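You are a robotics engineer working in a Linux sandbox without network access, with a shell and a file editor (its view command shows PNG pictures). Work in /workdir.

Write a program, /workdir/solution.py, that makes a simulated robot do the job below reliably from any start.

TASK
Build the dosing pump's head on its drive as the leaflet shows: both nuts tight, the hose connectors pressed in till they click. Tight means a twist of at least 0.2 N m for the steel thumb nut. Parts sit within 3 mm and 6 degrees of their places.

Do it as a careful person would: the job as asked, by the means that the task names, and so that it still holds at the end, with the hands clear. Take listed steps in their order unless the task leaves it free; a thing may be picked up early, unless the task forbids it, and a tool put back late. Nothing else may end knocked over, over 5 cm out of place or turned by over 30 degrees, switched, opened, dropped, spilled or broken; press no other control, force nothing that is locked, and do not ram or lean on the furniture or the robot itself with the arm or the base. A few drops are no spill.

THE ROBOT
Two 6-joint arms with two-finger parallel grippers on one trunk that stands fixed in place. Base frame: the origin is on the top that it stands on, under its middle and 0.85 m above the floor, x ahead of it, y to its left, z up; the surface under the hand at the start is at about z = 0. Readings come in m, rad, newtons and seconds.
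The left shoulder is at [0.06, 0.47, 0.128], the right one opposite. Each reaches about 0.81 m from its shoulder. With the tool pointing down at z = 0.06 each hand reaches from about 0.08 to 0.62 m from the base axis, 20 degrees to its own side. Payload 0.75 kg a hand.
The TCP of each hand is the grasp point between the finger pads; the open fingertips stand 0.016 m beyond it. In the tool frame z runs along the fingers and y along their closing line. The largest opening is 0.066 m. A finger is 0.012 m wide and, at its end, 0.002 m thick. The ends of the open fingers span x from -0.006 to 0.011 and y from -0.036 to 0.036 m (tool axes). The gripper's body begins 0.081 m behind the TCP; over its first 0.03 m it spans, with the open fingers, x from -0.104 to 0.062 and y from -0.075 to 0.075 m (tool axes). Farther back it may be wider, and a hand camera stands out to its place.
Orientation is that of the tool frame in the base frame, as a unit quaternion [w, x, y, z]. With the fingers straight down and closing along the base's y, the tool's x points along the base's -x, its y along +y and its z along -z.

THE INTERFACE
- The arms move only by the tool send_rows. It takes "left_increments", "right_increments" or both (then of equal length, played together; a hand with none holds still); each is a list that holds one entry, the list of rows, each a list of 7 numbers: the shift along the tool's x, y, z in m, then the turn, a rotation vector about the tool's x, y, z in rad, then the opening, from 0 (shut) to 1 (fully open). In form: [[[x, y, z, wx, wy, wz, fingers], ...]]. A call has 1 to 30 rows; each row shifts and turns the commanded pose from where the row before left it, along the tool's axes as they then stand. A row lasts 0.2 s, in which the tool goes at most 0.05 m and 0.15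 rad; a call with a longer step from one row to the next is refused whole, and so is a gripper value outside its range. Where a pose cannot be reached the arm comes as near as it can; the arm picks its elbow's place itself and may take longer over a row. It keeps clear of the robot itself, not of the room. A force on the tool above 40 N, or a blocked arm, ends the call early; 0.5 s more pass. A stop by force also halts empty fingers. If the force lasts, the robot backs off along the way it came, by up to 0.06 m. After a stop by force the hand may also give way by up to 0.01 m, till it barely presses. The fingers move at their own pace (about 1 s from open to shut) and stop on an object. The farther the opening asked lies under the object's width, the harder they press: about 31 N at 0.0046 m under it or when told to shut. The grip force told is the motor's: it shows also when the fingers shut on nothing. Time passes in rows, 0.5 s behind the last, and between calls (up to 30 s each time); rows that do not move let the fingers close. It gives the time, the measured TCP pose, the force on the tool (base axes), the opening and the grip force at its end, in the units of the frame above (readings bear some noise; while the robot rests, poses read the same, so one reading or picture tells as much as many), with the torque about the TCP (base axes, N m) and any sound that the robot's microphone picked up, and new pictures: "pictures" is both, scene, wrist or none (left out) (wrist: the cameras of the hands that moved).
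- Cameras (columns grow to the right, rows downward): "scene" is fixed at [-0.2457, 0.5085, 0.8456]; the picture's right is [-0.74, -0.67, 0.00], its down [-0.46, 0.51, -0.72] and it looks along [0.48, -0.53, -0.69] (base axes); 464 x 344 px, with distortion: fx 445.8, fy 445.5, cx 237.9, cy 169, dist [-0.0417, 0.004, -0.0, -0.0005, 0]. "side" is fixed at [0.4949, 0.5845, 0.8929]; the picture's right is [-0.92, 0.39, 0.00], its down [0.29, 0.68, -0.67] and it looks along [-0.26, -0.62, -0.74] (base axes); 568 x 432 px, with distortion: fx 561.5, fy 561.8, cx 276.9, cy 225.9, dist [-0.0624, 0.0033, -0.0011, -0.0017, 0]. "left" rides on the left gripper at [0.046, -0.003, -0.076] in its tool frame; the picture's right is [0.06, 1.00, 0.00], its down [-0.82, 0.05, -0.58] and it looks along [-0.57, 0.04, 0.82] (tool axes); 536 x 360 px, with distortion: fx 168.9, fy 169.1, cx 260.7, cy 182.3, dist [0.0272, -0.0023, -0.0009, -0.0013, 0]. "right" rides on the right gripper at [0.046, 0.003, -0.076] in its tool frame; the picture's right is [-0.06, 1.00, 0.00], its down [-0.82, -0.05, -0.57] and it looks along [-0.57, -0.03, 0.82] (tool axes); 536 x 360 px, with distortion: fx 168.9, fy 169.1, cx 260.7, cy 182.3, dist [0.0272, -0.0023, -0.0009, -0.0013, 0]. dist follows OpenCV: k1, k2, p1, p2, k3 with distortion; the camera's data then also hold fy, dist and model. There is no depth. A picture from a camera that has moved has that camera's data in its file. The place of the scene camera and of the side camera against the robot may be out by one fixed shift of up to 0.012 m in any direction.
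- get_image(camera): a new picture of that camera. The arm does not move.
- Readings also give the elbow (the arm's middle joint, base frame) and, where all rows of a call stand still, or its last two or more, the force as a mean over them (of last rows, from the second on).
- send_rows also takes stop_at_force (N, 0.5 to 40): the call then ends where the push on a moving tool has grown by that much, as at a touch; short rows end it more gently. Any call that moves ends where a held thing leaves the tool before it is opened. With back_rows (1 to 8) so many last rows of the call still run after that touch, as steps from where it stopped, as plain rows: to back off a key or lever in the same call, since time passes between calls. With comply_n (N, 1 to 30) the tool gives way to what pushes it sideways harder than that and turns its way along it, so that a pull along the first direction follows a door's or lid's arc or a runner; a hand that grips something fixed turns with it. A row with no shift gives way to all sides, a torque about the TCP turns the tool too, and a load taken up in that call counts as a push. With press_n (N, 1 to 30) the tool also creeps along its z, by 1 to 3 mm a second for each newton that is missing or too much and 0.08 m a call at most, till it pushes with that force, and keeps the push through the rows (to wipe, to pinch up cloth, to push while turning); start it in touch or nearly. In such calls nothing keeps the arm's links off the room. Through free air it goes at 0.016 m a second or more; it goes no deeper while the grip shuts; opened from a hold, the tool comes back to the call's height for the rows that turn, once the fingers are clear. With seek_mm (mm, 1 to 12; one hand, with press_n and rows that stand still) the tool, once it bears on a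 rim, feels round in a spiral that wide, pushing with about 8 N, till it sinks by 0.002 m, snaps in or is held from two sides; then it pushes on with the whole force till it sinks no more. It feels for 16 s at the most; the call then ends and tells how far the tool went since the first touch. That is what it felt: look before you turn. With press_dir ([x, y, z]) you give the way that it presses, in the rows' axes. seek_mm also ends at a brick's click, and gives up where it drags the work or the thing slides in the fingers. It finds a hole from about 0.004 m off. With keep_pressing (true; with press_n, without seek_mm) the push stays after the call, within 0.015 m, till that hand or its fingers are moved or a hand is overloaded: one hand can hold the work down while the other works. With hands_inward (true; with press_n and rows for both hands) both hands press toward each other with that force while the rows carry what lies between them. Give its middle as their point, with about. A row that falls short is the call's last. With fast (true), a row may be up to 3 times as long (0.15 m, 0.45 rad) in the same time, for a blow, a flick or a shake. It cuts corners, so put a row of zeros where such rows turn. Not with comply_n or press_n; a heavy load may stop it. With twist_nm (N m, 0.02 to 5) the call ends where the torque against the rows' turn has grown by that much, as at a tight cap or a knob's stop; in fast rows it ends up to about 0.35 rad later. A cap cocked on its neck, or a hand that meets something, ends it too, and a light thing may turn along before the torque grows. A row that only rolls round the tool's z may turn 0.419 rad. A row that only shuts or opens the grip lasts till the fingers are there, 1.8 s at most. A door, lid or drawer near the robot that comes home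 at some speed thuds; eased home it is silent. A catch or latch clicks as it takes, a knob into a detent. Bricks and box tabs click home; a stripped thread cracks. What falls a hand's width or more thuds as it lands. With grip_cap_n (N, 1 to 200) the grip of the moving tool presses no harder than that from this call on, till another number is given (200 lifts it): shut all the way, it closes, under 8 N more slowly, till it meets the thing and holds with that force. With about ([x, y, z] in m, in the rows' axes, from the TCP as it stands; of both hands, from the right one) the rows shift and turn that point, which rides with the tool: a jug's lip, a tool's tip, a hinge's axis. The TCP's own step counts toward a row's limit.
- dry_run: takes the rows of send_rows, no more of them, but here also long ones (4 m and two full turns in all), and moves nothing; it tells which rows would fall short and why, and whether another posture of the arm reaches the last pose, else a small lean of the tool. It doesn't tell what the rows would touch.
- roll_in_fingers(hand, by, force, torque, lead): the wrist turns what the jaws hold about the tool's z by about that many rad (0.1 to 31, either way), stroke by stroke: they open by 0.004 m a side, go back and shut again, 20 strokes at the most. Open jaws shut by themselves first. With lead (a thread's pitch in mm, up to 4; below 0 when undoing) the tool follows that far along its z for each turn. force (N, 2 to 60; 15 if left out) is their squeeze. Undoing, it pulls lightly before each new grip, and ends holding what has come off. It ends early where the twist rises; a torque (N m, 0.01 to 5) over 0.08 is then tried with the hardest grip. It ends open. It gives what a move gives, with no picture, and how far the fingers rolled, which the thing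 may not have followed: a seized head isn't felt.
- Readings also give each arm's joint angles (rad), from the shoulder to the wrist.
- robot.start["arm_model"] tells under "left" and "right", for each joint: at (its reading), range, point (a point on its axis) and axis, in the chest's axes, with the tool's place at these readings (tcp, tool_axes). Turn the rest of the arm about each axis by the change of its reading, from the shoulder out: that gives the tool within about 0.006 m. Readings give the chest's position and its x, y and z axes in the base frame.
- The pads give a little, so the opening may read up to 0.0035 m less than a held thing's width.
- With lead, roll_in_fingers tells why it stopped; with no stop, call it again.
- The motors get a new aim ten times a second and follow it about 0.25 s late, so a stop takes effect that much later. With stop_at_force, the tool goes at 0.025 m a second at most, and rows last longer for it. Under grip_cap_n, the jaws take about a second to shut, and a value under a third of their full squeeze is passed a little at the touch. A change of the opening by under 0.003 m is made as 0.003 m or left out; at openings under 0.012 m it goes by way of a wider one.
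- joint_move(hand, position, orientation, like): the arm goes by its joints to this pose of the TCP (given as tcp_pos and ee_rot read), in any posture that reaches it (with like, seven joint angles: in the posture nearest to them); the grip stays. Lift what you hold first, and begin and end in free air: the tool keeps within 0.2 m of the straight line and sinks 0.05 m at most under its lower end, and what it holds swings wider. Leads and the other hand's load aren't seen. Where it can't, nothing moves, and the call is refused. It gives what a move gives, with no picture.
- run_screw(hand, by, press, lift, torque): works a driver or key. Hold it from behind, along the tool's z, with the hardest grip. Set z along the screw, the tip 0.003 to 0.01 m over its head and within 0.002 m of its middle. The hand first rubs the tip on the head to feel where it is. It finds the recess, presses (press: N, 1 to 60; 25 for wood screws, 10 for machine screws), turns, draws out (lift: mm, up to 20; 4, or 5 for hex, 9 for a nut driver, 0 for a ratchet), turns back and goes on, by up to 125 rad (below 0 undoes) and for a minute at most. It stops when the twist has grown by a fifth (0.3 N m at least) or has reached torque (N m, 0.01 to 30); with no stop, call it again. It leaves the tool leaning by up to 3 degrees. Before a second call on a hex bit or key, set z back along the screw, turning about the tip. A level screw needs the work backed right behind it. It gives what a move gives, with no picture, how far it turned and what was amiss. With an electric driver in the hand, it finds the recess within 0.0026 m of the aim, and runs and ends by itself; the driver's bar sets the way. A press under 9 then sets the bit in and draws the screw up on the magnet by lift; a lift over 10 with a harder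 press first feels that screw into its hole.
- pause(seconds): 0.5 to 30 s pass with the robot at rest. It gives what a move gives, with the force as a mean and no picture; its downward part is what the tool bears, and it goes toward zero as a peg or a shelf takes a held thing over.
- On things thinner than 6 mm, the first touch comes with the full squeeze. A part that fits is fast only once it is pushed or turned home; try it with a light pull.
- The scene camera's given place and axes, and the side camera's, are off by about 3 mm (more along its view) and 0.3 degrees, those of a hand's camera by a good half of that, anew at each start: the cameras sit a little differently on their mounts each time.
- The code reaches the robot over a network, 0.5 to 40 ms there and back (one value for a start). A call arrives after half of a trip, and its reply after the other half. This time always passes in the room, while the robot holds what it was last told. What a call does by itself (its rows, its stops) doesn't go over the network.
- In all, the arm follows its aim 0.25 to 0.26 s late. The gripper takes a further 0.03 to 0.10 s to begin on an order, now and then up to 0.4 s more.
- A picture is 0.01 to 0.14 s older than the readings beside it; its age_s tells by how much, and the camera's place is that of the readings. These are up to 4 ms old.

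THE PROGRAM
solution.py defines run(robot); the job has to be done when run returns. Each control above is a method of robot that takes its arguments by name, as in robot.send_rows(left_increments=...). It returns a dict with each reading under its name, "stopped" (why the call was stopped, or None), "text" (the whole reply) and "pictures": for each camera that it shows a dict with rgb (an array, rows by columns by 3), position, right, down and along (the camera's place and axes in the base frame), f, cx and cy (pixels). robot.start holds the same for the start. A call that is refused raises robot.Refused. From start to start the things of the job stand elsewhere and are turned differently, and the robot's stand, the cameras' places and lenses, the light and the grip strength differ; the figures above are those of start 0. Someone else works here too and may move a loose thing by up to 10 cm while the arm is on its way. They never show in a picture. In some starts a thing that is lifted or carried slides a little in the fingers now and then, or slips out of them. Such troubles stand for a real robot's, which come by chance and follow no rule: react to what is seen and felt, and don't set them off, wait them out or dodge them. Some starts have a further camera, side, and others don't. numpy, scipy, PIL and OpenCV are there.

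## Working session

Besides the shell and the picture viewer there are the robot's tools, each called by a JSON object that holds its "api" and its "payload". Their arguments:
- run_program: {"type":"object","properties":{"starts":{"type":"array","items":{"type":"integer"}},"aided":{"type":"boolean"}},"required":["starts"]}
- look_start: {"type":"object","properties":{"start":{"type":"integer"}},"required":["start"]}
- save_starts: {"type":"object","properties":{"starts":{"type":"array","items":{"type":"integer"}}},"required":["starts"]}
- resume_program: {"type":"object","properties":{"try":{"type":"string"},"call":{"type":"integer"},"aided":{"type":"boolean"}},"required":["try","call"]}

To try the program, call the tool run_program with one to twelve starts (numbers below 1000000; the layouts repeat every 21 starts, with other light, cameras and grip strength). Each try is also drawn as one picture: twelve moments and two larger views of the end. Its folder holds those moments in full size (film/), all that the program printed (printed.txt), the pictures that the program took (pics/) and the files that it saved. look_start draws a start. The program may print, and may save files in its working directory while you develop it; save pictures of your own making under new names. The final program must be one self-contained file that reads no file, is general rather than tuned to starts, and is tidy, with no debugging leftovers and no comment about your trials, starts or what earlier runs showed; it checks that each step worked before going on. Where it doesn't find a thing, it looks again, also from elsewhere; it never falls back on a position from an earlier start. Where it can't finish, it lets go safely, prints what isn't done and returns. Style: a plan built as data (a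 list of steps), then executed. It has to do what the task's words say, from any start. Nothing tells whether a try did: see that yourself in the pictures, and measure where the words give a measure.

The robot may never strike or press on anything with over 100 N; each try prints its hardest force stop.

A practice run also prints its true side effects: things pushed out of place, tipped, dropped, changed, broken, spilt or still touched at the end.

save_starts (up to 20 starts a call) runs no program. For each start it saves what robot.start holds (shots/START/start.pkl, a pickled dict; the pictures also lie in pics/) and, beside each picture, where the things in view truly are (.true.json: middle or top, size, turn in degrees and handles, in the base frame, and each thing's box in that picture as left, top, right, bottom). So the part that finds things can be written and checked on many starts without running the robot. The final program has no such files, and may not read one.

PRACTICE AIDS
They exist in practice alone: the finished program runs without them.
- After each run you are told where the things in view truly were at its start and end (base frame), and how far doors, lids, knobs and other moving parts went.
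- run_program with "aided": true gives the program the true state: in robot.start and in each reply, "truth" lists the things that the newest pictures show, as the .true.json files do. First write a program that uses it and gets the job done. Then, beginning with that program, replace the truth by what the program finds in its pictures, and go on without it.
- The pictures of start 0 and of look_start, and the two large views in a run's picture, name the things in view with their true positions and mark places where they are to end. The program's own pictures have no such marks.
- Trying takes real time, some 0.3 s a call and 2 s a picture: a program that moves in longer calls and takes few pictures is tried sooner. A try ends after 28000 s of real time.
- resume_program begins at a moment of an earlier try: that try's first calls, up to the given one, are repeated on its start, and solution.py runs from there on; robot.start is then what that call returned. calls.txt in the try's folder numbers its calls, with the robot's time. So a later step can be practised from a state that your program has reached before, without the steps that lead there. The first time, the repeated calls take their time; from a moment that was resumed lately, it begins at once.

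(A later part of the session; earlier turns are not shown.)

```bash
cd /workdir; cat s/30_vision.py s/40_calib.py
```

```text
# ------------------------------------------------------------------------------------ vision

# Two convex pieces that enclose one open finger, in the tool frame.
FINGER_HULLS = [np.array(hull, float) for hull in (
    [(-4, 33.6, 18), (6, 33.6, 19), (-4, 37, 18), (8, 37, 18), (13, 48.5, -8), (9, 40, -41), (12, 60, -35),
     (-21, 42, -55), (-21, 64, -50), (-8, 45, -5)],
    [(9, 40, -38), (12, 62, -35), (22, 42, -50), (22, 66, -50), (19, 41, -42), (19, 66, -42), (22, 42, -58),
     (22, 66, -58), (-22, 42, -58), (-22, 42, -52), (-18, 42, -72), (16, 42, -72), (16, 66, -72)])]
FULL_OPENING = 66.0


class View:
    """A picture together with the pose T of the camera that took it."""

    def __init__(self, picture, T):
        self.image = np.asarray(picture['rgb']).astype(np.float32)
        self.focal = np.array([picture['f'], picture.get('fy', picture['f'])], float)
        self.centre = np.array([picture['cx'], picture['cy']], float)
        self.lens = np.array(picture.get('dist', np.zeros(5)), float)
        self.covered = np.zeros(self.image.shape[:2], np.uint8)
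        self.T, self.tool, self.located, self.agreement = T, None, False, 0.0

    @property
    def eye(self):
        return self.T[:3, 3]

    def anchor(self, T):
        """Corrects the poses of camera and tool so that what seemed to have the pose T lies at the origin."""
        self.T, self.tool, self.located = inverse(T) @ self.T, inverse(T) @ self.tool, True

    def cover_fingers(self, tool, opening):
        for hull, side in product(FINGER_HULLS, (1, -1)):
            corners = self.project(apply(tool, (hull - (FULL_OPENING - opening) / 2 * Y) * [1, side, 1]))
            cv2.fillConvexPoly(self.covered, cv2.convexHull(np.round(corners).astype(np.int32)), 1)
        self.covered = cv2.dilate(self.covered, np.ones((7, 7), np.uint8))

    def project(self, points):
        local = (points - self.eye) @ self.T[:3, :3]
        depth = np.maximum(local[..., 2], 1)
        x, y = local[..., 0] / depth, local[..., 1] / depth
        square = np.minimum(x * x + y * y, 6)
        k1, k2, p1, p2 = self.lens[:4]
        radial = 1 + k1 * square + k2 * square ** 2
        return np.stack([x * radial + 2 * p1 * x * y + p2 * (square + 2 * x * x),
                         y * radial + 2 * p2 * x * y + p1 * (square + 2 * y * y)], -1) * self.focal + self.centre

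    def rays(self, pixels):
        matrix = np.array([[self.focal[0], 0, self.centre[0]], [0, self.focal[1], self.centre[1]], [0, 0, 1]])
        flat = cv2.undistortPoints(np.array(pixels, float).reshape(-1, 1, 2), matrix, self.lens).reshape(-1, 2)
        return unit(np.c_[flat, np.ones(len(flat))] @ self.T[:3, :3].T)

    def on_level(self, pixels, z):
        rays = self.rays(pixels)
        return self.eye + rays * ((z - self.eye[2]) / np.minimum(rays[:, 2], -1e-3))[:, None]

    def shows(self, points, blockers=()):
        """Which points lie in the picture, behind neither the fingers nor the blockers."""
        pixels = self.project(points)
        seen = ((points - self.eye) @ self.T[:3, 2] > 20) & (pixels > 3).all(-1)
        seen &= (pixels < np.array(self.covered.shape[::-1]) - 4).all(-1)
        seen[seen] = self.covered[pixels[seen][:, 1].astype(int), pixels[seen][:, 0].astype(int)] == 0
        for shape, T in blockers:
            back = inverse(T)
            seen[seen] = ~shape.hides(apply(back, points[seen]), apply(back, self.eye), 0.7)
        return seen

    def colours(self, pixels):
        pixels = pixels.astype(np.float32)
        return cv2.remap(self.image, pixels[..., 0], pixels[..., 1], cv2.INTER_CUBIC, borderMode=cv2.BORDER_REPLICATE)

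    def nearest_edges(self, pixels, normals, cues, reach):
        """Looks along each normal for an edge of the right kind: how far off it is, and how strong."""
        steps = np.arange(-reach - 2, reach + 2.01, .5)
        across = pixels[:, None] + steps[None, :, None] * normals[:, None]
        along = (normals[:, ::-1] * [1, -1])[:, None]
        profile = (self.colours(across - along) + self.colours(across) + self.colours(across + along)) / 3
        fall = -2 * gaussian_filter1d(profile, 1.2, axis=1, order=1, mode='nearest')
        answer = (fall * CUE_WEIGHTS[cues][:, None]).sum(2)
        plain, stripe = cues == CUE['any'], cues == CUE['stripe']
        answer[plain] = np.sqrt((fall[plain] ** 2).mean(2))
        answer[stripe] = -8 * gaussian_filter1d(profile[stripe].mean(2), 2, axis=1, order=2, mode='nearest')
        before, here, after, steps = answer[:, 3:-5], answer[:, 4:-4], answer[:, 5:-3], steps[4:-4]
        merit = np.where((here > before) & (here >= after), np.sqrt(np.maximum(here, 0)), 0)
        best = (merit * np.exp(-(steps / reach) ** 2)).argmax(1)
        before, here, after, merit = (a[np.arange(len(best)), best] for a in (before, here, after, merit))
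        fine = .25 * np.clip((after - before) / np.maximum(2 * here - before - after, 1e-6), -1, 1)
        return steps[best] + fine, np.where(merit > 0, here, 0)

    def match(self, shape, T, blockers, reach):
        """Pairs the shape's visible edge points with edges in the picture."""
        eye = apply(inverse(T), self.eye)
        points, along, out, cues = shape.contour(eye)
        seen = self.shows(apply(T, points), blockers) & ~shape.hides(points, eye, -0.6)
        if seen.sum() < 4:
            return None
        points = points[seen]
        pixels = self.project(apply(T, points))
        normals = unit((self.project(apply(T, points + .1 * along[seen])) - pixels)[:, ::-1] * [1, -1])
        normals *= np.sign(((self.project(apply(T, points + .1 * out[seen])) - pixels) * normals).sum(1))[:, None]
        offsets, strength = self.nearest_edges(pixels, normals, cues[seen], reach)
        return points, pixels + offsets[:, None] * normals, normals, np.clip((strength - 1.5) / 5, 0, 1)


@dataclass
class Fit:
    T: np.ndarray
    score: float          # share of the visible edge points that met an edge in the picture
    count: int            # number of visible edge points
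    weight: np.ndarray    # what the edges alone tell about the twist: inverse covariance
    pull: np.ndarray      # ... and the weight times the twist that they still ask for


def fit_shape(shape, start, views, prior, reaches, blockers=(), pivot=(0, 0, 0), guess=None):
    """Moves the shape from its start until its edges lie on those in the pictures.

    prior is the covariance of the twist about pivot, a point in the shape's frame. The search
    begins at guess, if there is one.
    """
    anchor, back = start @ pose(pivot), pose(-np.array(pivot, float))
    stiffness, here = np.linalg.inv(prior), anchor if guess is None else guess @ pose(pivot)
    weight, pull, hits = np.zeros((6, 6)), np.zeros(6), np.zeros(0)
    for reach in reaches:
        matches = [(view, view.match(shape, here @ back, blockers, reach)) for view in views]
        matches = [(view, found) for view, found in matches if found]
        if not matches:
            return Fit(start, 0.0, 0, np.zeros((6, 6)), np.zeros(6))
        for tolerance in np.maximum(reach * np.array([.5, .35, .25]), .45):
            rows, misses, trust = [], [], []
            for view, (points, pixels, normals, strength) in matches:
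                points = apply(here @ back, points)
                seen = view.project(points)
                slope = ((view.project(points + .01 * np.eye(3)[:, None]) - seen) * normals).sum(2).T / .01
                rows.append(np.c_[slope, np.cross(points - here[:3, 3], slope)])
                misses.append(((pixels - seen) * normals).sum(1))
                trust.append(strength)
            rows, misses, trust = np.vstack(rows), np.concatenate(misses), np.concatenate(trust)
            hits = trust / (1 + (misses / .9) ** 4)
            trust = trust / (1 + (misses / tolerance) ** 2) ** 2 / (2 * tolerance) ** 2
            weight, pull = rows.T @ (trust[:, None] * rows), rows.T @ (trust * misses)
            step = np.linalg.solve(weight + stiffness, pull + stiffness @ twist_to(here, anchor))
            here, pull = nudged(here, step), pull - weight @ step
    return Fit(here @ back, float(hits.mean()), len(hits), weight, pull)


# ------------------------------------------------------------------ kinematics and calibration

JOINTS = [0, 1, 3, 4, 5, 6]      # the readings that belong to the six real joints
READING_NOISE = 0.9e-3
HAND_CENTRE = 120.0              # the hand's weight acts this far behind the TCP


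def rotation_of(quaternion):
    w, *axis = unit(np.array(quaternion, float))
    return turn(unit(np.array(axis)) * 2 * np.arctan2(length(axis), w))


def straightened(columns):
    u, _, v = np.linalg.svd(np.array(columns, float).T)
    return u @ v


def stated_pose(picture):
    """The pose in the base frame that a picture gives for its camera."""
    axes = straightened([picture[axis] for axis in ('right', 'down', 'along')])
    return pose(1000 * np.array(picture['position']), axes)


@dataclass
class Shot:
    """A picture from a hand's camera, with the readings that go with it."""
    hand: str
    picture: dict
    q: np.ndarray
    opening: float


class Chain:
    """The joints of one arm, in the base frame."""

    def __init__(self, start, hand):
        model, chest = start['arm_model'][hand], np.array(start['chest position'])
        self.zero = np.array(model['at'])[JOINTS]
        self.limits = np.array(model['range'])[JOINTS]
        self.points = 1000 * (np.array(model['point'])[JOINTS] + chest)
        self.axes = unit(np.array(model['axis'], float)[JOINTS])
        self.home = pose(1000 * (np.array(model['tcp']) + chest), straightened(model['tool_axes']))

    def forward(self, q):
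        """The tool's pose, and the axis of each joint with a point on it."""
        R, shift, axes, points = np.eye(3), np.zeros(3), np.empty((6, 3)), np.empty((6, 3))
        for i in range(6):
            axes[i], points[i] = R @ self.axes[i], R @ self.points[i] + shift
            R = R @ turn(self.axes[i] * (q[i] - self.zero[i]))
            shift = points[i] - R @ self.points[i]
        return pose(shift, R) @ self.home, axes, points

    def levers(self, q):
        """The lever that the hand's weight has about each joint, in m."""
        T, axes, points = self.forward(q)
        arm = T[:3, 3] - HAND_CENTRE * T[:3, 2] - points
        return (axes[:, 1] * arm[:, 0] - axes[:, 0] * arm[:, 1]) / 1000

    def inverse(self, goal, q):
        """Joint angles near q that reach the goal, or None."""
        for _ in range(14):
            T, axes, points = self.forward(q)
            miss = twist_to(T, goal)
            if length(miss[:3]) < .02 and length(miss[3:]) < 1e-4:
                return q
            step = np.linalg.solve(joint_twists(axes, points, T[:3, 3]) + 1e-9 * np.eye(6), miss)
            q = q + step / max(1, abs(step).max() / .5)
        return None

    def usual_posture(self, goal):
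        """A guess at the joint angles, with the elbow up and the forearm not rolled."""
        wrist = goal[:3, 3] - 200 * goal[:3, 2]
        q = np.array([heading(wrist - self.points[0]) * np.sign(self.axes[0, 2]), 0.2, 1.5, 0.0, 1.3, 0.0])
        T, axes, _ = self.forward(q)
        R = T[:3, :3]
        q[5] = heading(R.T @ swing(goal[:3, 2], R[:, 2]) @ goal[:3, 0]) * np.sign(axes[5] @ R[:, 2])
        return q


def joint_twists(axes, points, place):
    return np.vstack([np.cross(axes, place - points).T, axes.T])


class Calibration:
    """Where the station stands, and how the hands truly lie against their readings.

    The unknowns are the station's x, y and yaw in the base frame and, for each arm, the offsets of
    its six joints, the sag of shoulder, elbow and wrist, and the twist of its camera on its mount.
    """
    SAGGING = np.array([[0, 1, 0, 0, 0, 0], [0, 0, 1, 0, 0, 0], [0, 0, 0, 1, 1, 0]], float).T
    ARM_SPREAD = np.r_[[.02] * 3, [.03] * 2, .04, [.012] * 3, [1.5] * 3, [.004] * 3]

    def __init__(self, start):
        self.chains = {hand: Chain(start, hand) for hand in HANDS}
        self.mounts, self.sightings = {}, []
        arm = np.r_[np.zeros(6), 0, -.025, -.012, np.zeros(6)]
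        self.expected = np.r_[np.zeros(3), arm, arm]
        self.deviation = np.r_[12, 12, .02, self.ARM_SPREAD, self.ARM_SPREAD]
        for hand in HANDS:
            tool = pose(1000 * np.array(start[hand + '_tcp_pos']), rotation_of(start[hand + '_ee_rot']))
            self.mounts[hand] = inverse(tool) @ stated_pose(start['pictures'][hand])
        self.values, self.covariance = self.expected.copy(), spread(self.deviation)

    @staticmethod
    def _columns(hand):
        first = 3 + 15 * HANDS.index(hand)
        return slice(first, first + 15)

    @property
    def base(self):
        """The base frame's pose in the station frame."""
        return inverse(pose((*self.values[:2], 0), turn(self.values[2] * Z)))

    def set_station(self, place, yaw):
        self.values[:3] = self.expected[:3] = (*place[:2], yaw)

    def check_mount(self, hand, picture):
        """Corrects the camera's place on the hand by where the open fingers show in its picture."""
        view = View(picture, self.mounts[hand])
        fit = fit_shape(FINGERS, np.eye(4), [view], spread([2] * 3, [1e-5] * 3), (6, 4, 2.5, 1.5))
        if fit.score > .75:
            self.mounts[hand] = inverse(fit.T) @ view.T
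            self.deviation[self._columns(hand)][9:12] = .4
        return fit.score > .75

    def mount(self, hand):
        twist = self.values[self._columns(hand)][9:]
        return self.mounts[hand] @ pose(twist[:3], turn(twist[3:]))

    def _bend(self, hand, q):
        values = self.values[self._columns(hand)]
        return values[:6] + self.chains[hand].levers(q) * (self.SAGGING @ values[6:9])

    def links(self, hand, q):
        """The tool's true pose at readings q, and the joints' axes with a point on each."""
        T, axes, points = self.chains[hand].forward(q + self._bend(hand, q))
        base = self.base
        return base @ T, axes @ base[:3, :3].T, apply(base, points)

    def readings(self, hand, goal, near=None):
        """The joint readings at which the tool truly has the goal pose, or None."""
        chain, goal = self.chains[hand], inverse(self.base) @ goal
        q = chain.inverse(goal, chain.usual_posture(goal) if near is None else near + self._bend(hand, near))
        if q is None:
            return None
        if near is None:
            q[5] = wrap(q[5])
        return q - self._bend(hand, q - self._bend(hand, q))

    def camera(self, hand, q):
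        """The camera's pose, how it depends on the unknowns, and its covariance from the readings."""
        tool, axes, points = self.links(hand, q)
        T = tool @ self.mount(hand)
        joints = joint_twists(axes, points, T[:3, 3])
        slope = np.zeros((6, len(self.values)))
        slope[:3, :2] = -self.base[:3, :2]
        slope[:, 2] = np.r_[-np.cross(Z, T[:3, 3]), -Z]
        slope[:, self._columns(hand)] = np.c_[joints, joints * self.chains[hand].levers(q) @ self.SAGGING,
                                              np.kron(np.eye(2), T[:3, :3])]
        return T, slope, READING_NOISE ** 2 * joints @ joints.T + spread([.25] * 3, [5e-4] * 3)

    def solve(self):
        """Solves for the unknowns from all the camera poses that were measured."""
        for _ in range(3 if len(self.sightings) < 12 else 1):
            weight = np.diag(self.deviation ** -2.0)
            pull = weight @ (self.expected - self.values)
            for hand, q, T, covariance in self.sightings:
                predicted, slope, noise = self.camera(hand, q)
                miss, trust = twist_to(predicted, T), np.linalg.inv(covariance + noise)
                doubt = np.linalg.inv(covariance + noise + slope @ self.covariance @ slope.T)
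                trust /= 1 + miss @ doubt @ miss / 30
                weight += slope.T @ trust @ slope
                pull += slope.T @ trust @ miss
            self.values = self.values + np.linalg.solve(weight, pull)
        self.covariance = np.linalg.inv(weight)

    def settle(self, shots, landmarks):
        """Learns one arm anew. The first fit may take the wrong edges, so each shot is tried as the first."""
        hand, outcomes = shots[0].hand, []
        others = [sighting for sighting in self.sightings if sighting[0] != hand]
        for first in range(len(shots)):
            self.sightings, self.values = list(others), self.expected.copy()
            self.covariance = spread(self.deviation)
            self.solve()
            for shot in shots[first:] + shots[:first]:
                self.locate(shot, landmarks)
            self.sightings = list(others)
            agreement = sum(self.locate(shot, landmarks).agreement for shot in shots)
            outcomes.append((agreement, self.sightings, self.values, self.covariance))
        dbg('settle', hand, *[round(o[0]) for o in outcomes])  #D
        _, self.sightings, self.values, self.covariance = max(outcomes, key=lambda outcome: outcome[0])

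    def expect(self, shot):
        """The view of a shot as the readings have it, and the covariance of its camera's pose."""
        T, slope, noise = self.camera(shot.hand, shot.q)
        view = View(shot.picture, T)
        view.tool = T @ inverse(self.mount(shot.hand))
        view.cover_fingers(view.tool, shot.opening)
        return view, noise + slope @ self.covariance @ slope.T

    def locate(self, shot, landmarks, blockers=(), loaded=False, learn=True):
        """The view of a shot, with its camera's pose fitted to the edges of the landmarks if they show."""
        view, covariance = self.expect(shot)
        prior = 2 * covariance + loaded * spread([1.5] * 3, [.008] * 3)
        doubt = view.focal[0] * (np.sqrt(np.trace(prior[3:, 3:])) + np.sqrt(np.trace(prior[:3, :3])) / 250)
        reaches = [r for r in (13, 9, 6, 4) if r < 2.5 * doubt] + [3, 2, 1.5]
        twists = np.random.default_rng(0).multivariate_normal(np.zeros(6), 1.5 * covariance, int(doubt ** 2 / 40))
        guesses = [None] + [nudged(pose(view.eye), twist) @ pose(-view.eye) for twist in twists[:60 * (not loaded)]]
        fit = max((fit_shape(landmarks, np.eye(4), [view], prior, reaches, blockers, view.eye, guess)
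                   for guess in guesses), key=lambda fit: fit.score * fit.count ** .5)
        view.score, view.doubt, view.count = fit.score, doubt, fit.count  #D
        view.agreement = fit.score * fit.count
        if fit.score > .55 and fit.count >= 20:
            view.anchor(fit.T)
            if learn:
                covariance = np.linalg.inv(fit.weight + np.linalg.inv(spread([30] * 3, [.2] * 3)))
                self.sightings.append((shot.hand, shot.q, nudged(view.T, -covariance @ fit.pull), covariance))
                self.solve()
        return view
```

```bash
cd /workdir; cat s/50_arm.py s/65_find.py
```

```text
# ------------------------------------------------------------------------------------ motion

ROW_SHIFT, ROW_TURN = 45.0, 0.135      # what a row covers at full speed
FRICTION = np.array([3.7, 9.6, 8.0, 3.3, 3.9, 3.7]) * 1e-3      # lag at which a joint begins to turn
WAIST_LIMIT = 1.33                     # turned farther inward, the arm would meet the robot's body
STIFFNESS = np.array([45, 265, 230, 40, 60, 7]) * 1e3           # N mm per rad of lag


class Arm:
    """One arm. Its joints rest short of their aims by friction and weight: the lag. Each move
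    adds the lag that is to be expected, and corrects that figure by where the joints came to rest."""

    def __init__(self, robot, hand, calibration):
        self.robot, self.hand, self.calibration = robot, hand, calibration
        self.chain = calibration.chains[hand]
        self.handedness = np.sign(self.chain.axes[5] @ self.chain.home[:3, 2])
        self.reply = robot.start
        self.lag = self._play(self.q)[0]
        self.asked_opening = min(self.opening, FULL_OPENING)

    def reading(self, name):
        return self.reply[f'{self.hand}_{name}']

    @property
    def q(self):
        return np.array(self.reading('joint angles'))[JOINTS]

    @property
    def opening(self):
        return 1000 * self.reading('opening')

    @property
    def tool(self):
        return self.tool_at(self.q)

    def tool_at(self, q):
        return self.calibration.links(self.hand, q)[0]

    def solve(self, goal, near=None, margin=.1):
        """Joint readings that reach the goal with some margin left in every joint, or None."""
        q = self.calibration.readings(self.hand, goal, near)
        if q is None or (q < self.chain.limits[:, 0] + margin).any() or (q > self.chain.limits[:, 1] - margin).any():
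            return None
        return q if q[0] < WAIST_LIMIT - .4 * margin and q[2] > .28 + margin and q[4] > .1 + margin else None

    def _play(self, q):
        """The middle and the half width of the band in which each joint's lag lies."""
        lever = self.chain.levers(q)
        middle = np.array([0, 1 - 40 * lever[1], -8.3, -100 * lever[3], -90 * lever[4], 0]) * 1e-3
        return middle, FRICTION + np.array([0, .03 * (lever[1] - .35), 0, 0, 0, 0])

    def line(self, goal, speed=ROW_SHIFT, start=None):
        """The joint readings, row by row, of a straight move."""
        q = self.q if start is None else start
        T, path = self.tool_at(q), []
        twist = twist_to(T, goal)
        count = int(np.ceil(max(length(twist[:3]) / speed, length(twist[3:]) / ROW_TURN, 1)))
        for share in np.arange(1, count + 1) / count:
            q = self.calibration.readings(self.hand, nudged(T, share * twist), q)
            if q is None:
                raise Failed('a pose is out of reach')
            path.append(q)
        return path

    def sweep(self, goal, start=None):
        """The joint readings, row by row, of a move on which the joints turn together."""
        start = self.q if start is None else start
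        shares = np.linspace(0, 1, 9)
        poses = [self.chain.forward(start + share * (goal - start))[0] for share in shares]
        twists = [twist_to(a, b) for a, b in zip(poses, poses[1:])]
        rows = np.cumsum([0] + [max(length(t[:3]) / ROW_SHIFT, length(t[3:]) / ROW_TURN, 1e-6) for t in twists])
        marks = np.linspace(0, rows[-1], int(np.ceil(rows[-1])) + 1)[1:]
        return [start + share * (goal - start) for share in np.interp(marks, rows, shares)]

    def follow(self, path, opening=None, touching=False):
        """Runs along the path and comes gently to rest; touching says that something may hold it up."""
        if opening is not None:
            self.asked_opening = opening
        last = path[-1] - ([self.q] + path)[-2]
        if abs(last).max() > .02:
            path = path[:-1] + [path[-1] - .4 * last, path[-1] - .1 * last, path[-1]]
        else:
            path = path + path[-1:]
        start = q = self.q
        middle, band = self._play(q)
        side = np.clip((self.lag - middle) / band, -1, 1)
        aims = [q + self.lag]
        for goal in path:
            side = np.clip(side + (goal - q) / 5e-4, -1, 1)
            middle, band = self._play(goal)
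            aims.append(goal + middle + side * band)
            q = goal
        rows = self._rows([self.chain.forward(aim)[0] for aim in aims])
        for first in range(0, len(rows), 30):
            self.send(rows[first:first + 30])
        self.lag = aims[-1] - self.q
        if not touching:
            slid = (abs(self.q - start) > 4e-3) & (abs(side) == 1)
            usual = np.where(slid, middle + side * band, np.clip(self.lag, middle - band, middle + band))
            self.lag += .7 * (usual - self.lag)

    def _rows(self, aims):
        rows = []
        for a, b in zip(aims, aims[1:]):
            twist = twist_to(a, b)
            count = int(np.ceil(max(length(twist[:3]) / 49.5, length(twist[3:]) / .149, 1)))
            for share in np.arange(count) / count:
                axes = nudged(a, share * twist)[:3, :3]
                rows.append([*(twist[:3] @ axes / count / 1000), *(twist[3:] @ axes / count)])
        return rows

    def send(self, rows, **options):
        grip = float(np.clip(self.asked_opening / FULL_OPENING, 0, 1))
        rows = [[float(value) for value in row] + [grip] for row in rows]
        try:
            self.reply = self.robot.send_rows(**{self.hand + '_increments': [rows]}, pictures='none', **options)
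        except self.robot.Refused as refusal:
            raise Failed(f'a move of the {self.hand} arm was refused ({refusal})') from refusal
        if self.reply['stopped'] or 'out of reach' in self.reply['text']:
            self.lag = np.zeros(6)
            if not (options and 'torque' in str(self.reply['stopped'])):
                raise Failed(f'the {self.hand} arm was stopped ({self.reply["stopped"] or "out of reach"})')

    def go(self, goal, speed=ROW_SHIFT, **options):
        self.follow(self.line(goal, speed), **options)

    def press(self, goal, force):
        """Aims the joints so that the fingertips, if they are held up at the goal, push straight down."""
        q = self.line(goal)[-1]
        T, axes, points = self.chain.forward(q)
        torques = -force * joint_twists(axes, points, T[:3, 3] + 15 * T[:3, 2])[2]
        aims = np.linspace(self.q + self.lag, q + self._play(q)[0] + torques / STIFFNESS, 4 if force > 3 else 2)
        self.send(self._rows([self.chain.forward(aim)[0] for aim in aims]) + [[0] * 6] * 2 * (force > 3))
        self.lag = aims[-1] - self.q

    @property
    def spin(self):
        """How far the wrist is rolled about the tool's z."""
        return self.handedness * self.q[5]

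    def rolled(self, goal, spin):
        """The goal pose, turned about the tool's z until the wrist has this spin."""
        q = self.calibration.readings(self.hand, goal)
        if q is None:
            raise Failed('a pose is out of reach')
        return self.tool_at(np.r_[q[:5], self.handedness * spin])

    def roll(self, by, step, **options):
        """Rolls the wrist alone about the tool's z, in 28 rows at most, and tells how far it went."""
        start = self.q
        amount = by + np.sign(by) * FRICTION[5] - self.handedness * self.lag[5]
        count = max(int(np.ceil(abs(amount) / step)), 1)
        self.send([[0, 0, 0, 0, 0, amount / count]] * min(count, 28) + [[0] * 6] * 2, **options)
        if not self.reply['stopped']:
            self.lag += start - self.q
            self.lag[5] += self.handedness * amount * min(28 / count, 1)
        return self.handedness * (self.q[5] - start[5])

    def set_fingers(self, opening):
        self.asked_opening = opening
        self.send([[0] * 6])

    def shoot(self):
        return Shot(self.hand, self.robot.get_image(camera=self.hand)['pictures'][self.hand], self.q, self.opening)


# ------------------------------------------------------------------------------------ search

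def peaks(score, size, count):
    """Rows and columns of the highest local maxima."""
    rows, columns = np.nonzero((score == maximum_filter(score, size)) & (score > 0))
    order = np.argsort(-score[rows, columns])[:count]
    return rows[order], columns[order]


def find_station(picture):
    """The station's pose in the base frame, from a fixed camera: its drive is a bright square on a dark board."""
    view = View(picture, stated_pose(picture))
    grid = np.stack(np.meshgrid(np.arange(0, 700, 5.), np.arange(-500, 500, 5.), [DRIVE_TOP]), -1)[:, :, 0]
    light = view.colours(view.project(grid)).mean(2)
    rows, columns = peaks(cv2.blur(light, (27, 27)) - cv2.blur(light, (55, 55)), 15, 6)
    fits = [fit_shape(STATION, pose((x + 5, y, 0), turn(yaw * Z)), [view], spread([20, 20, 4], [.004, .004, .1]),
                      (12, 8, 5, 3, 2))
            for x, y, _ in grid[rows, columns] for yaw in (0, -.12, .12)]
    return max(fits, key=lambda fit: fit.score * min(fit.count, 120))


def find_leaflet(views):
    """The pose of the leaflet, which leans back behind the board."""
    fits = [fit_shape(LEAFLET, pose((x, y, 0), LEANING_BACK), views, spread([20, 20, 2], [.01, .03, .04]), (12, 8, 5, 3))
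            for x, y in product(range(115, 240, 30), range(-40, 160, 40))]
    return max(fits, key=lambda fit: fit.score ** 2 * fit.count)


@dataclass(frozen=True)
class Rest:
    """A way in which a kind of part can lie."""
    tilt: float         # of its axis, in degrees
    height: float       # of its origin over what it lies on
    yaws: range         # that look different, in degrees

    def axes(self, yaw):
        return turn(yaw * DEG * Z) @ turn(self.tilt * DEG * Y)


RESTS = {'cassette': [Rest(0, 0, range(0, 360, 5))],
         'cover': [Rest(0, 0, range(0, 180, 6))],
         'rotor': [Rest(0, 4.4, range(0, 90, 15))],
         'disc': [Rest(0, 4.4, range(0, 90, 15))],
         'connector': [Rest(90, 6.9, range(0, 360, 15))],
         'roller': [Rest(0, 8.5, range(1)), Rest(90, 8, range(0, 180, 20))],
         'nut': [Rest(0, 8, range(1)), Rest(180, 8, range(1)), Rest(90, 12.6, range(0, 360, 20)),
                 Rest(37, 10.5, range(0, 360, 30))]}
LEVELS = {'cassette': 46, 'cover': 15, 'rotor': 15, 'disc': 15, 'connector': 15, 'roller': 20, 'nut': 20}
WORK_AREA = (-330, -460), (220, 420)
SURE = .72      # a fit with this score is no chance likeness


def ground(place):
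    """The height of what a part would lie on there."""
    return max(z for z, (low, high) in ((0.0, (-np.inf, np.inf)), (BOARD_TOP, (BOARD_LOW, BOARD_HIGH)),
                                        (DRIVE_TOP, (DRIVE_LOW, DRIVE_HIGH)))
               if (place[:2] > low).all() and (place[:2] < high).all())


class EdgeMap:
    """The edges on one level as seen from above, each spot taken from the view that is nearest to it."""
    STEP = 1.5

    def __init__(self, views, z, area, blockers):
        xs, ys = (np.arange(a, b, self.STEP) for a, b in zip(*area))
        self.grid = np.stack(np.meshgrid(xs, ys, [z]), -1)[:, :, 0]
        self.slope, self.answers = np.zeros((2, len(ys), len(xs), 3), np.float32), {}
        nearest, coarse = np.full((len(ys), len(xs)), 450.0), self.grid[1::3, 1::3]
        for view in views:
            shown = view.shows(coarse.reshape(-1, 3), blockers).reshape(coarse.shape[:2])
            shown = cv2.resize(shown.astype(np.uint8), (len(xs), len(ys)), interpolation=cv2.INTER_NEAREST) > 0
            distance = np.linalg.norm(self.grid - view.eye, axis=2)
            better = shown & (distance < nearest)
            image = cv2.GaussianBlur(view.colours(view.project(self.grid)), (0, 0), .6)
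            self.slope[:, better] = np.array(np.gradient(image, axis=(1, 0)))[:, better]
            nearest[better] = distance[better]

    def answer(self, cue, direction):
        """How well each spot fits an edge with this cue whose outer side lies that way (in 16ths of a turn)."""
        if (cue, direction) not in self.answers:
            c, s = np.cos(direction * np.pi / 8), np.sin(direction * np.pi / 8)
            fall, stray = -c * self.slope[0] - s * self.slope[1], s * self.slope[0] - c * self.slope[1]
            if cue == CUE['any']:
                fall, stray = np.sqrt((fall ** 2).mean(2)), np.sqrt((stray ** 2).mean(2))
            else:
                fall, stray = fall @ CUE_WEIGHTS[cue], abs(stray @ CUE_WEIGHTS[cue])
            strength = np.clip((fall - 1.2 * stray - 1) / 4, 0, 1).astype(np.float32)
            self.answers[cue, direction] = np.pad(cv2.dilate(strength, np.ones((2, 2))), 70)
        return self.answers[cue, direction]

    def outlines(self, kind, count):
        """The poses at which the part's outline fits best."""
        shape, (rows, columns), found = SHAPES[kind], self.grid.shape[:2], []
        for rest in RESTS[kind]:
            scores = np.zeros((len(rest.yaws), rows, columns), np.float32)
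            for score, yaw in zip(scores, rest.yaws):
                R = rest.axes(yaw)
                eye = (55 + shape.bounds[1][2]) * R[2]
                points, _, out, cues = shape.contour(eye)
                shown = ~shape.hides(points, eye, -.6)
                for point, way, cue in zip(points[shown] @ R.T, out[shown] @ R.T, cues[shown]):
                    i, j = 70 + np.round(point[:2] / self.STEP).astype(int)
                    score += self.answer(cue, round(heading(way) * 8 / np.pi) % 16)[j:j + rows, i:i + columns]
            for row, column in zip(*peaks(cv2.GaussianBlur(scores.max(0), (0, 0), .8), 11, count)):
                R = rest.axes(rest.yaws[scores[:, row, column].argmax()])
                found += resting_poses(shape, pose((*self.grid[row, column, :2], rest.height), R))
        return found

    def blobs(self, count):
        """Places where edges crowd together, as on a small part whose outline is faint."""
        busy = cv2.GaussianBlur(np.clip(np.sqrt((self.slope ** 2).mean((0, 3))) - 1, 0, 3), (0, 0), 6)
        (xx, xy), (_, yy) = (np.gradient(slope, axis=(1, 0)) for slope in np.gradient(busy, axis=(1, 0)))
        return self.grid[peaks(-xx - yy - np.hypot(xx - yy, 2 * xy), 15, count)]


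def resting_poses(shape, T):
    """How a part can lie that would have the pose T on the bare table: level, or leaning on the board's edge."""
    grounds = {ground(T[:3, 3] + shift) for shift in (4 * X, -4 * X, 4 * Y, -4 * Y)}
    points, poses = apply(T, shape.skin), [shifted(T, z * Z) for z in sorted(grounds)]
    if any(ground(point) == BOARD_TOP for point in points):
        for out, edge in ((X, BOARD_HIGH[0]), (Y, BOARD_HIGH[1]), (-X, BOARD_LOW[0]), (-Y, BOARD_LOW[1])):
            hinge = edge * abs(out) + BOARD_TOP * Z
            overhang = ((points - hinge) @ out).max()
            if overhang > 16 and (T[:3, 3] - hinge) @ out > -8:
                tip = turn(np.arcsin(BOARD_TOP / overhang) * np.cross(Z, out))
                tipped = pose(hinge, tip) @ shifted(T, BOARD_TOP * Z - hinge)
                poses.append(pose((*T[:2, 3], tipped[2, 3]), tipped[:3, :3]))
    return poses


def fit_resting(kind, T, views, blockers):
    """Fits a part that lies near T to the nearest views that show it."""
    shape = SHAPES[kind]
    views = sorted(views, key=lambda view: length(view.eye - T[:3, 3]))
    views = list(islice((view for view in views if view.shows(apply(T, shape.skin) + 3 * Z, blockers).mean() > .6), 3))
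    leaning = .02 < angle(T[:3, 2], Z) % (np.pi / 2) < np.pi / 2 - .02
    prior = spread([4, 4, 1.5 if leaning else .6], [.06 if leaning else .015] * 2, .15)
    distance = min([length(view.eye - T[:3, 3]) for view in views], default=1)
    return fit_shape(shape, T, views, prior, [r for r in (9, 6) if r * distance < 1200] + [4, 3, 2, 1.5], blockers)


def find_parts(views, wanted, area, fixed, refuted, least=.4):
    """The loose parts of the wanted kinds. Fixed bodies hide them; at refuted parts nothing was to be had."""
    def best_apart(kind, fits, count):
        taken = []
        for fit in sorted(fits, key=lambda fit: -merit(kind, fit)):
            others = [part.body for part in parts] + [(SHAPES[kind], other.T) for other in taken]
            core = apply(fit.T, np.array([HANDLES[kind].centre], float))
            if merit(kind, fit) > least and all(shape.distance(apply(inverse(T), core)) > 3 for shape, T in others):
                taken.append(fit)
        return taken[:count]

    def merit(kind, fit):
        doubts = sum(part.kind == kind and length(part.place - fit.T[:3, 3]) < 15 for part in refuted)
        return fit.score * min(fit.count / 80, 1) - .15 * doubts

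    parts = []
    for kind in [kind for kind in RESTS if kind in wanted]:
        count, blockers = wanted.count(kind), fixed + [part.body for part in parts]
        edges = EdgeMap(views, LEVELS[kind], area, blockers)
        starts = edges.outlines(kind, 4 + 2 * count)
        fits = best_apart(kind, [fit_resting(kind, T, views, blockers) for T in starts], count)
        if kind in ROUND and sum(merit(kind, fit) > SURE for fit in fits) < count:
            sure = [fit.T[:3, 3] for fit in fits if merit(kind, fit) > SURE]
            spots = [spot for spot in edges.blobs(12 + count) if all(length(spot - place) > 20 for place in sure)]
            starts = [pose((*spot[:2], ground(spot) + rest.height), rest.axes(yaw))
                      for spot in spots for rest in RESTS[kind] for yaw in rest.yaws[::2]]
            fits = best_apart(kind, fits + [fit_resting(kind, T, views, blockers) for T in starts], count)
        parts += [Part(kind, fit.T) for fit in fits]
        dbg('found', kind, *[f'{merit(kind, f):.2f}@{f.T[:3, 3].round().astype(int).tolist()}/{angle(f.T[:3, 2], Z) / DEG:.0f}' for f in fits])  #D
    return parts
```

```bash
cd /workdir; cat s/60_plan.py; cat x/harness.py; cat build.py
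```

```text
# ---------------------------------------------------------------------------------- planning

FINGER_END, PAD_MIDDLE, PAD_HALF_WIDTH = 18.0, 1.0, 6.0     # in the tool frame
APPROACH = 32.0                 # the straight stretch before a grip
HOVER = 24.0                    # the straight stretch before a carried part meets its seat
STEEPEST = 52 * DEG             # the most that the tool leans
EASY, HANDLING = 7.0, 4.0       # costs: of a transfer that leaves nothing to wish, and of gripping once more
ANY_YAW = range(0, 360, 15)
OTHER_END = pose(R=turn(np.pi * Y))


@dataclass(eq=False)
class Part:
    kind: str
    T: np.ndarray

    @property
    def shape(self):
        return SHAPES[self.kind]

    @property
    def body(self):
        return self.shape, self.T

    @property
    def place(self):
        return self.T[:3, 3]

    @property
    def tilt(self):
        return angle(self.T[:3, 2], Z)

    @property
    def lying(self):
        return self.kind in ROUND and .4 < self.tilt < np.pi - .4


@dataclass(frozen=True)
class Handle:
    """Where a kind of part is held."""
    centre: tuple       # in the part's frame
    width: float
    dip: float          # how far the fingers' ends may reach below the centre
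    play: float         # room beside each finger as it comes down
    yaws: tuple         # of the tool about the part's axis, in degrees
    tilts: tuple        # of the tool about its closing line, either way, in degrees

    @property
    def opening(self):
        return self.width + 2 * self.play


ROUND = ('roller', 'nut', 'connector')
ROUND_TILTS = (0, 7, 15, 30, 42, 45, 48, 60, 75, 82, 90, 98, 105, 120, 132, 135, 138)
HANDLES = {'rotor': Handle((0, 0, 0), 56, 3, 5, ANY_YAW, (0, 12, 24)),
           'disc': Handle((0, 0, 0), 56, 3, 5, ANY_YAW, (0, 12, 24)),
           'roller': Handle((0, 0, 0), 16, 5, 4.5, ANY_YAW, ROUND_TILTS),
           'nut': Handle((0, 0, 2), 25.4, 7, 4.5, ANY_YAW, ROUND_TILTS),
           'cassette': Handle((44, 0, 49), 12, 7, 6, (90, 270), (0, 12, 22, 28, 35)),
           'cover': Handle((0, 0, 19), 18.2, 8, 6, ANY_YAW, (0, 12, 22, 30)),
           'connector': Handle((0, 0, 0), 13.8, 5, 4.5, ANY_YAW, ROUND_TILTS)}
# A round part that lies can also be held by its two ends; yaws and tilts then count from the upright.
END_HANDLES = {kind: Handle((0, 0, 0), width, 5, 4, (90, 270), (0, 10, 20, 30))
               for kind, width in zip(ROUND, (17, 16, 36))}
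# Grips for cramped places: by how much the pads are set off sideways and upward, and what that costs.
CRAMPED = [(-3, 0, 3), (3, 0, 3), (0, 3, 3)]


@dataclass(eq=False)
class Seat:
    """A place to which a part can be taken."""
    poses: list             # in which the part may sit there
    depth: float = 0.0      # how far above the seat the part begins to engage
    drop: float = 0.0       # how far above the seat it is let go, to slide down by itself
    lean: float = STEEPEST  # the most that the tool may lean there
    holder: object = None   # the shape against which the part is lined up


def turned_poses(kind, T, yaws):
    """T turned about the upright by each of the yaws; a roller may also stand on its other end."""
    ends = (np.eye(4), OTHER_END) if kind == 'roller' else (np.eye(4),)
    return [nudged(T, np.r_[0, 0, 0, yaw * DEG * Z]) @ end for end in ends for yaw in yaws]


@dataclass
class Transfer:
    """A way to carry a part to a seat in one grip."""
    arm: Arm
    handle: Handle
    grip: np.ndarray        # the tool's pose in the part's frame
    seat: Seat
    goal: np.ndarray        # the part's pose on the seat
    cost: float


@cache
def hand_points(opening):
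    """Points on the hand in the tool frame, and the room that each of them needs."""
    def block(low, high, step):
        grid = np.array(list(product(*(np.linspace(a, b, int((b - a) / step) + 2) for a, b in zip(low, high)))))
        return grid[(np.isclose(grid, low) | np.isclose(grid, high)).any(1)]

    finger = []
    for back in (0, 4, 8, 13, 18, 24, 31, 39, 47, 55, 63, 74, 86):
        share = min(back / 63, 1)
        finger.append(block((-5 - 23 * share, opening / 2 + 8 * share, FINGER_END - back),
                            (7 + 25 * share, opening / 2 + 3 + 29 * share, FINGER_END - back), 4 + 6 * share))
    finger = np.unique(np.vstack(finger), axis=0)
    points = np.vstack([finger, finger * [1, -1, 1],
                        block((-25, -75, -106), (25, 75, -81), 14),         # rail
                        block((25, -14, -100), (62, 14, -66), 12),          # camera
                        block((-104, -22, -145), (-25, 22, -98), 16),       # bracket
                        block((-35, -32, -215), (35, 32, -106), 24)])       # motors
    return points, np.interp(FINGER_END - points[:, 2], (0, 20, 100), (.8, 2, 5))


def room_shape():
    """The furniture round the work, in the base frame."""
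    s = Shape()
    s.box((228, -1000, 0), (590, -535, 170))                # instrument
    s.box((130, 335, 0), (620, 600, 115))                   # glassware
    s.box((440, 335, 0), (620, 600, 185))
    s.post((0, 0), 52, 0, 600)                              # pole
    for y in (-470, 470):                                   # the arms' feet
        s.post((60, y), 110, 0, 20)
        s.post((60, y), 68, 0, 180)
    return s


def table_shape():
    s = Shape()
    s.box((-1200, -1200, -100), (1200, 1200, 0))
    return s


def leaflet_shape():
    """The leaning sheet: x runs along its foot, y up the sheet and z out of its face."""
    s = Shape()
    s.border(rectangle(210, 148.5, y=148.5), 0, Z, None, 'bright', [30, 20], trim=6, outward=1e-3)
    s.box((-214, -4, -100), (214, 300, 0))
    return s


ROOM, TABLE, LEAFLET = room_shape(), table_shape(), leaflet_shape()
LEANING_BACK = turn(27 * DEG * Y) @ np.array([[0, 0, -1], [-1, 0, 0], [0, 1, 0]])


def gaps(points, needed, bodies, far=20.0):
    """For each body, the least room that the points have beyond what they need."""
    least = np.full(len(bodies), far)
    for i, (shape, T) in enumerate(bodies):
        local, reach = apply(inverse(T), points), (far + needed)[:, None]
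        near = ((local > shape.bounds[0] - reach) & (local < shape.bounds[1] + reach)).all(1)
        if near.any():
            least[i] = min(far, (shape.distance(local[near]) - needed[near]).min())
    return least


def clearances(arm, q, opening, bodies, load=np.zeros((0, 3))):
    """The room to spare between each body and the arm at readings q, with its load's points."""
    tool, _, joints = arm.calibration.links(arm.hand, q)
    points, needed = hand_points(round(opening))
    points = np.vstack([apply(tool, np.vstack([points, load])), np.linspace(joints[2], joints[4], 8)])
    return gaps(points, np.r_[needed, np.zeros(len(load)), np.full(8, 45)], bodies)


def posture_cost(q):
    """Grows as the arm nears a stretched elbow, a straight wrist or the end of the wrist's roll."""
    return 8 * max(.7 - q[2], 0) + 4 * max(.6 - q[4], 0) + 3 * max(abs(q[5]) - 2.3, 0) + .2 * abs(q[5]) + .3 * abs(q[3])


def levelled(T):
    """The pose of a round part, turned about its own axis so that its y is level."""
    z = T[:3, 2]
    y = unit(np.cross(Z, z))
    return pose(T[:3, 3], straightened([np.cross(y, z), y, z]))


def grips(part):
    """Handles, poses of the tool in the part's frame and their costs; the cheapest come first."""
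    side, found = HANDLES[part.kind], []
    ways = [(side, (0, 180) if part.lying else side.yaws, np.eye(3), 0)]
    if part.lying:
        ways.append((END_HANDLES[part.kind], END_HANDLES[part.kind].yaws, turn(-np.pi / 2 * Y), 2))
    for handle, yaws, frame, fee in ways:
        for tilt, yaw in product({*handle.tilts, *np.negative(handle.tilts)}, yaws):
            R = frame @ facing(yaw * DEG, tilt * DEG)
            axes = part.T[:3, :3] @ R
            lean, standing = angle(axes[:, 2], -Z), abs(wrap(tilt * DEG, np.pi))
            if lean > STEEPEST or abs(axes[2, 1]) > .35:
                continue
            slant = max(standing * (standing < STEEPEST), lean * part.lying)    # of the fingers against the ground
            for aside, up, cost in [(0, 0, 0)] + CRAMPED * bool(part.kind in ROUND and handle is side and lean < .55):
                beyond = (handle.dip - up - PAD_HALF_WIDTH * np.sin(slant)) / np.cos(slant)
                place = handle.centre - R @ [PAD_MIDDLE + aside, 0, FINGER_END - beyond]
                found.append((handle, pose(place, R), fee + cost + slant / (15 * DEG)))
    return sorted(found, key=lambda grip: grip[2])


def stops(kind, lying):
    """Seats on the board at which a part can be set down to be gripped anew."""
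    if kind == 'connector' and not lying:
        return [Seat(turned_poses(kind, pose((*hole, BLOCK_TOP + 8)), ANY_YAW), depth=10,
                     holder=Group([(BLOCK, np.eye(4))]))
                for hole in BLOCK_HOLES]
    rest = next(rest for rest in RESTS[kind] if rest.tilt == 90 * lying)
    spots = [pose((x, y, BOARD_TOP + rest.height), rest.axes(0))
             for y in (-135, 135, -190, 190, -245, 245) for x in (-10, -70, 50)]
    if lying or kind == 'cassette':
        return [Seat(turned_poses(kind, spot, [yaw])) for spot in spots for yaw in range(0, 360, 45)]
    return [Seat(turned_poses(kind, spot, range(0, 360, 30))) for spot in spots]


class Planner:
    """Finds grips and routes for one part among the other bodies."""

    def __init__(self, arms, bodies):
        self.arms, self.bodies, self.known, self.grips = arms, bodies, {}, cache(grips)
        self.floors = np.array([shape in (TABLE, BOARD, BLOCK) for shape, _ in bodies])

    def stance(self, arm, tool, away, opening):
        """The cost of taking up the tool pose from a place that is shifted by away; infinite if it can't be."""
        key = (arm.hand, opening, *np.round(tool[:3, 3], 1), *np.round(np.r_[tool[:3, :3].ravel(), away], 2))
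            self.known[key] = np.inf
            q = arm.solve(tool)
            outer = None if q is None else arm.solve(shifted(tool, away), q)
            if outer is not None and (inner := clearances(arm, q, opening, self.bodies)).min() >= 0:
                way = min(clearances(arm, p, opening, self.bodies).min() for p in ((q + outer) / 2, outer))
                room = min((inner + 6 * self.floors).min(), way)
                if room >= 0:
                    self.known[key] = max(posture_cost(q), posture_cost(outer)) + 12 / (2 + room)

    def direct(self, part, seat):
        """The cheapest route of one transfer, or None."""
        best, bound, goals = None, np.inf, np.array(seat.poses)
        for (handle, grip, cost), arm in product(self.grips(part), self.arms):
            if cost + 1 >= bound:
                break
            up = goals[:, 2] @ grip
            fitting = (up[:, 2] < -np.cos(seat.lean)) & (abs(up[:, 1]) < .1)
            if not fitting.any():
                continue
            pick = part.T @ grip
            cost += self.stance(arm, pick, -APPROACH * pick[:3, 2], handle.opening)
            for goal in goals[fitting & (cost < bound)]:
                put = shifted(goal, seat.drop * Z) @ grip
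                total = cost + .2 * angle(pick[:3, 0], put[:3, 0])
                if total < bound:
                    total += self.stance(arm, put, (seat.depth - seat.drop + HOVER) * Z, handle.opening)
                    if total < bound + 1:
                        best, bound = Transfer(arm, handle, grip, seat, goal, total), total - 1
        return best and [best]

    def is_free(self, kind, seat):
        points = apply(seat.poses[0], np.vstack([SHAPES[kind].skin, HANDLES[kind].centre]))
        room = gaps(points, np.zeros(len(points)), self.bodies)
        return room[~self.floors].min() > 12 and room.min() > -1 - seat.depth

    def by_way_of(self, part, seats, onward):
        """Up to three routes that lead to one of the seats, and from there on as onward plans them."""
        firsts = (self.direct(part, seat) for seat in seats if self.is_free(part.kind, seat))
        routes = (first + rest for first in firsts if first and (rest := onward(Part(part.kind, first[0].goal))))
        return list(islice(routes, 3))

    def route(self, part, seat):
        """The cheapest transfers that take the part to the seat: at once, or stood up, or first laid anew."""
        def cheapest(routes):
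            return min(filter(None, routes), key=route_cost, default=None)

        def stood(part):
            return cheapest(self.by_way_of(part, stops(part.kind, False), lambda part: self.direct(part, seat)))

        if part.lying:
            part.T = levelled(part.T)
        best = self.direct(part, seat)
        if route_cost(best) > EASY + HANDLING:
            best = cheapest([best, stood(part)])
        if part.kind in ROUND and route_cost(best) > 2.5 * (EASY + HANDLING):
            best = cheapest([best, *self.by_way_of(part, stops(part.kind, True), stood)])
        return best


def route_cost(route):
    return sum(transfer.cost + HANDLING for transfer in route) if route else np.inf


def plan_travel(arm, goal, opening, bodies, load):
    """A path to the goal's posture that goes as high as it must to keep clear."""
    def raised(q, height):
        while arm.tool_at(q)[2, 3] < height and q[1] > -1.2:
            q = q - [0, .04, 0, 0, -.03 * (q[4] < 1.9), 0]
        return q

    def room(postures):
        return min(clearances(arm, q, opening, bodies, load).min() for q in postures)

    start, options = arm.q, []
    wanted = min(16, room([start, goal]) - 2)
    for height in (0, 90, 130, 170, 210, 250, 300):
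        up, over = raised(start, height), raised(goal, height)
        path = [q for a, b in ((start, up), (up, over), (over, goal)) if a is not b for q in arm.sweep(b, a)]
        options.append((room(a + share * (b - a) for a, b in zip([start] + path, path) for share in (.5, 1)), path))
        if options[-1][0] >= wanted:
            return path
    spare, path = max(options, key=lambda option: option[0])
    if spare < min(wanted, 2):
        raise Failed('there is no clear way for the hand')
    return path


# ---- development harness
import pickle, time, os, sys, traceback, builtins
np.set_printoptions(precision=1, suppress=True, linewidth=200)
LOG=[]; CLOCK=[0]; OFFSET=[0]; RESUME=None; STOP=None; TRUE={}
def dbg(*a):
    with open('dbg.txt','a') as f: builtins.print('[%d %.0f]'%(len(LOG),CLOCK[0]),*[round(x,2) if isinstance(x,float) else x for x in a],file=f)
def print(*a):
    dbg('**',*a)
    if a[0]!='done:': builtins.print('%.0f'%CLOCK[0],*a,flush=True)
def note(r):
    t=r.get('truth')
    if t: TRUE['last']=t['things'] if isinstance(t,dict) else t; TRUE.setdefault('all',[]).extend(TRUE['last'])
class Logged:
    def __init__(s,robot): s._r=robot; s.start=robot.start; s.Refused=robot.Refused; note(robot.start)
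    def __getattr__(s,name):
        def call(**k):
            t=time.time(); r=getattr(s._r,name)(**k); CLOCK[0]=r.get('clock',CLOCK[0]); note(r)
            c=dict(r); c['pictures']={n:{**p,'rgb':cv2.imencode('.png',p['rgb'])[1]} for n,p in r.get('pictures',{}).items()}
            LOG.append((name,k,c,time.time()-t))
            if 'heard' in r.get('text','') or r.get('stopped'): dbg('   !!',extra(r)[:150])
            return r
        return call
def extra(r): return ' | '.join(l for l in r['text'].split('\n') if l and not l.startswith(('left_','right_','chest','clock','right joints','left joints','pictures','truth')))
KIND={'pump rotor': 'rotor', 'rotor disc': 'disc', 'pump roller': 'roller', 'steel thumb nut': 'nut', 'tube cassette': 'cassette', 'pump cover': 'cover', 'hose connector': 'connector'}
MIDDLE={'rotor':(0,0,12.4),'cassette':(-8,0,29.5),'cover':(0,0,12.8)}
def true_frame():
    d=[t for t in TRUE['all'] if t['name']=='pump drive'][-1]; yaw=(d['yaw']+90)*DEG
    return inverse(pose(np.r_[d['centre'][:2],0]*1000+5*turn(yaw*Z)[:,0],turn(yaw*Z)))
def true_of(job,part,T):
    c=[t for t in TRUE.get('last',[]) if KIND.get(t['name'])==part.kind]
    if not c: return ''
    p=apply(T,np.array(MIDDLE.get(part.kind,(0,0,0)),float)); t=min(c,key=lambda t:length(apply(true_frame(),np.array(t['centre'])*1000)-p))
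    return 'TRUE-est %s tilt %d/%.0f'%((apply(true_frame(),np.array(t['centre'])*1000)-p).round(1),t['tilt'],angle(T[:3,2],Z)/DEG)
def truth(job):
    if 'all' not in TRUE: return
    seen={(t['name'],tuple(t['centre'])):t for t in TRUE['all'][-250:] if t['name'] in KIND}
    for t in seen.values():
        p=apply(true_frame(),np.array(t['centre'])*1000)
        m=[q for q in job.loose if q.kind==KIND[t['name']] and length((q.place-p)[:2])<16]
        if p[2]<70 and not m: dbg('MISSED',t['name'],p,t['tilt'])
        elif m and abs(m[0].tilt/DEG-t['tilt'])>10: dbg('TILT',t['name'],p,t['tilt'],m[0].tilt/DEG)
NAMES=('Arm','Part','Calibration','Chain','Transfer','Step','Load','Handle')
def save_state(job,name):
    robots=[(a,a.robot,a.reply) for a in job.arms.values()]
    for a,_,r in robots: a.robot=None; a.reply={k:v for k,v in r.items() if k!='pictures'}
    d={k:v for k,v in job.__dict__.items() if k not in('robot','views')}; d['done']=[s.name for s in job.done]; d['call']=len(LOG)+OFFSET[0]
    class P(pickle.Pickler):
        def persistent_id(s,o):
            if isinstance(o,type) and o.__name__ in NAMES: return o.__name__
    with open(f'state_{name}.pkl','wb') as f: P(f).dump(d)
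    for a,rb,r in robots: a.robot=rb; a.reply=r
    dbg('== state',name,'call',d['call'],'cpu',round(time.process_time()))
def load_state(job,path):
    class U(pickle.Unpickler):
        def persistent_load(s,p): return globals()[p]
    job.__dict__.update(U(open(path,'rb')).load()); OFFSET[0]=job.call
    job.done=[s for s in PLAN if s.name in job.done]
    for a in job.arms.values(): a.robot=job.robot; a.reply={**a.reply,**job.robot.start}
def dump(r): pickle.dump((r.start,LOG),open('log.pkl','wb'))
def checkpoint(job):
    save_state(job,len(job.done)); dump(job.robot)
    if STOP is not None and len(job.done)>=STOP: raise KeyboardInterrupt
_run=run
def run(robot):
    r=Logged(robot); t=time.time()
    if RESUME:
        def init(s,robot): s.robot=robot; load_state(s,RESUME)
        Job.__init__=init; Job.set_up=lambda s:None
    try: _run(r)
    except KeyboardInterrupt: pass
    except Exception: dbg(traceback.format_exc()); traceback.print_exc(file=sys.stdout)
    finally:
        dump(r); builtins.print('sim',round(CLOCK[0]),'real',round(time.time()-t),'in calls',round(sum(l[3] for l in LOG)),'pictures',sum(l[0]=='get_image' for l in LOG),'cpu',round(time.process_time()))
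"""python3 build.py final | dev [NAME=value ...]"""
import glob,sys
src=''.join(open(f).read() for f in sorted(glob.glob('/workdir/s/[0-9]*.py')))
if sys.argv[1]=='final': src=''.join(l for l in src.splitlines(True) if not l.rstrip().endswith('#D'))
else: src+=open('/workdir/x/harness.py').read()+''.join(a+'\n' for a in sys.argv[2:])
compile(src,'solution.py','exec'); open('/workdir/solution.py','w').write(src); print(len(src.splitlines()),'lines')
```

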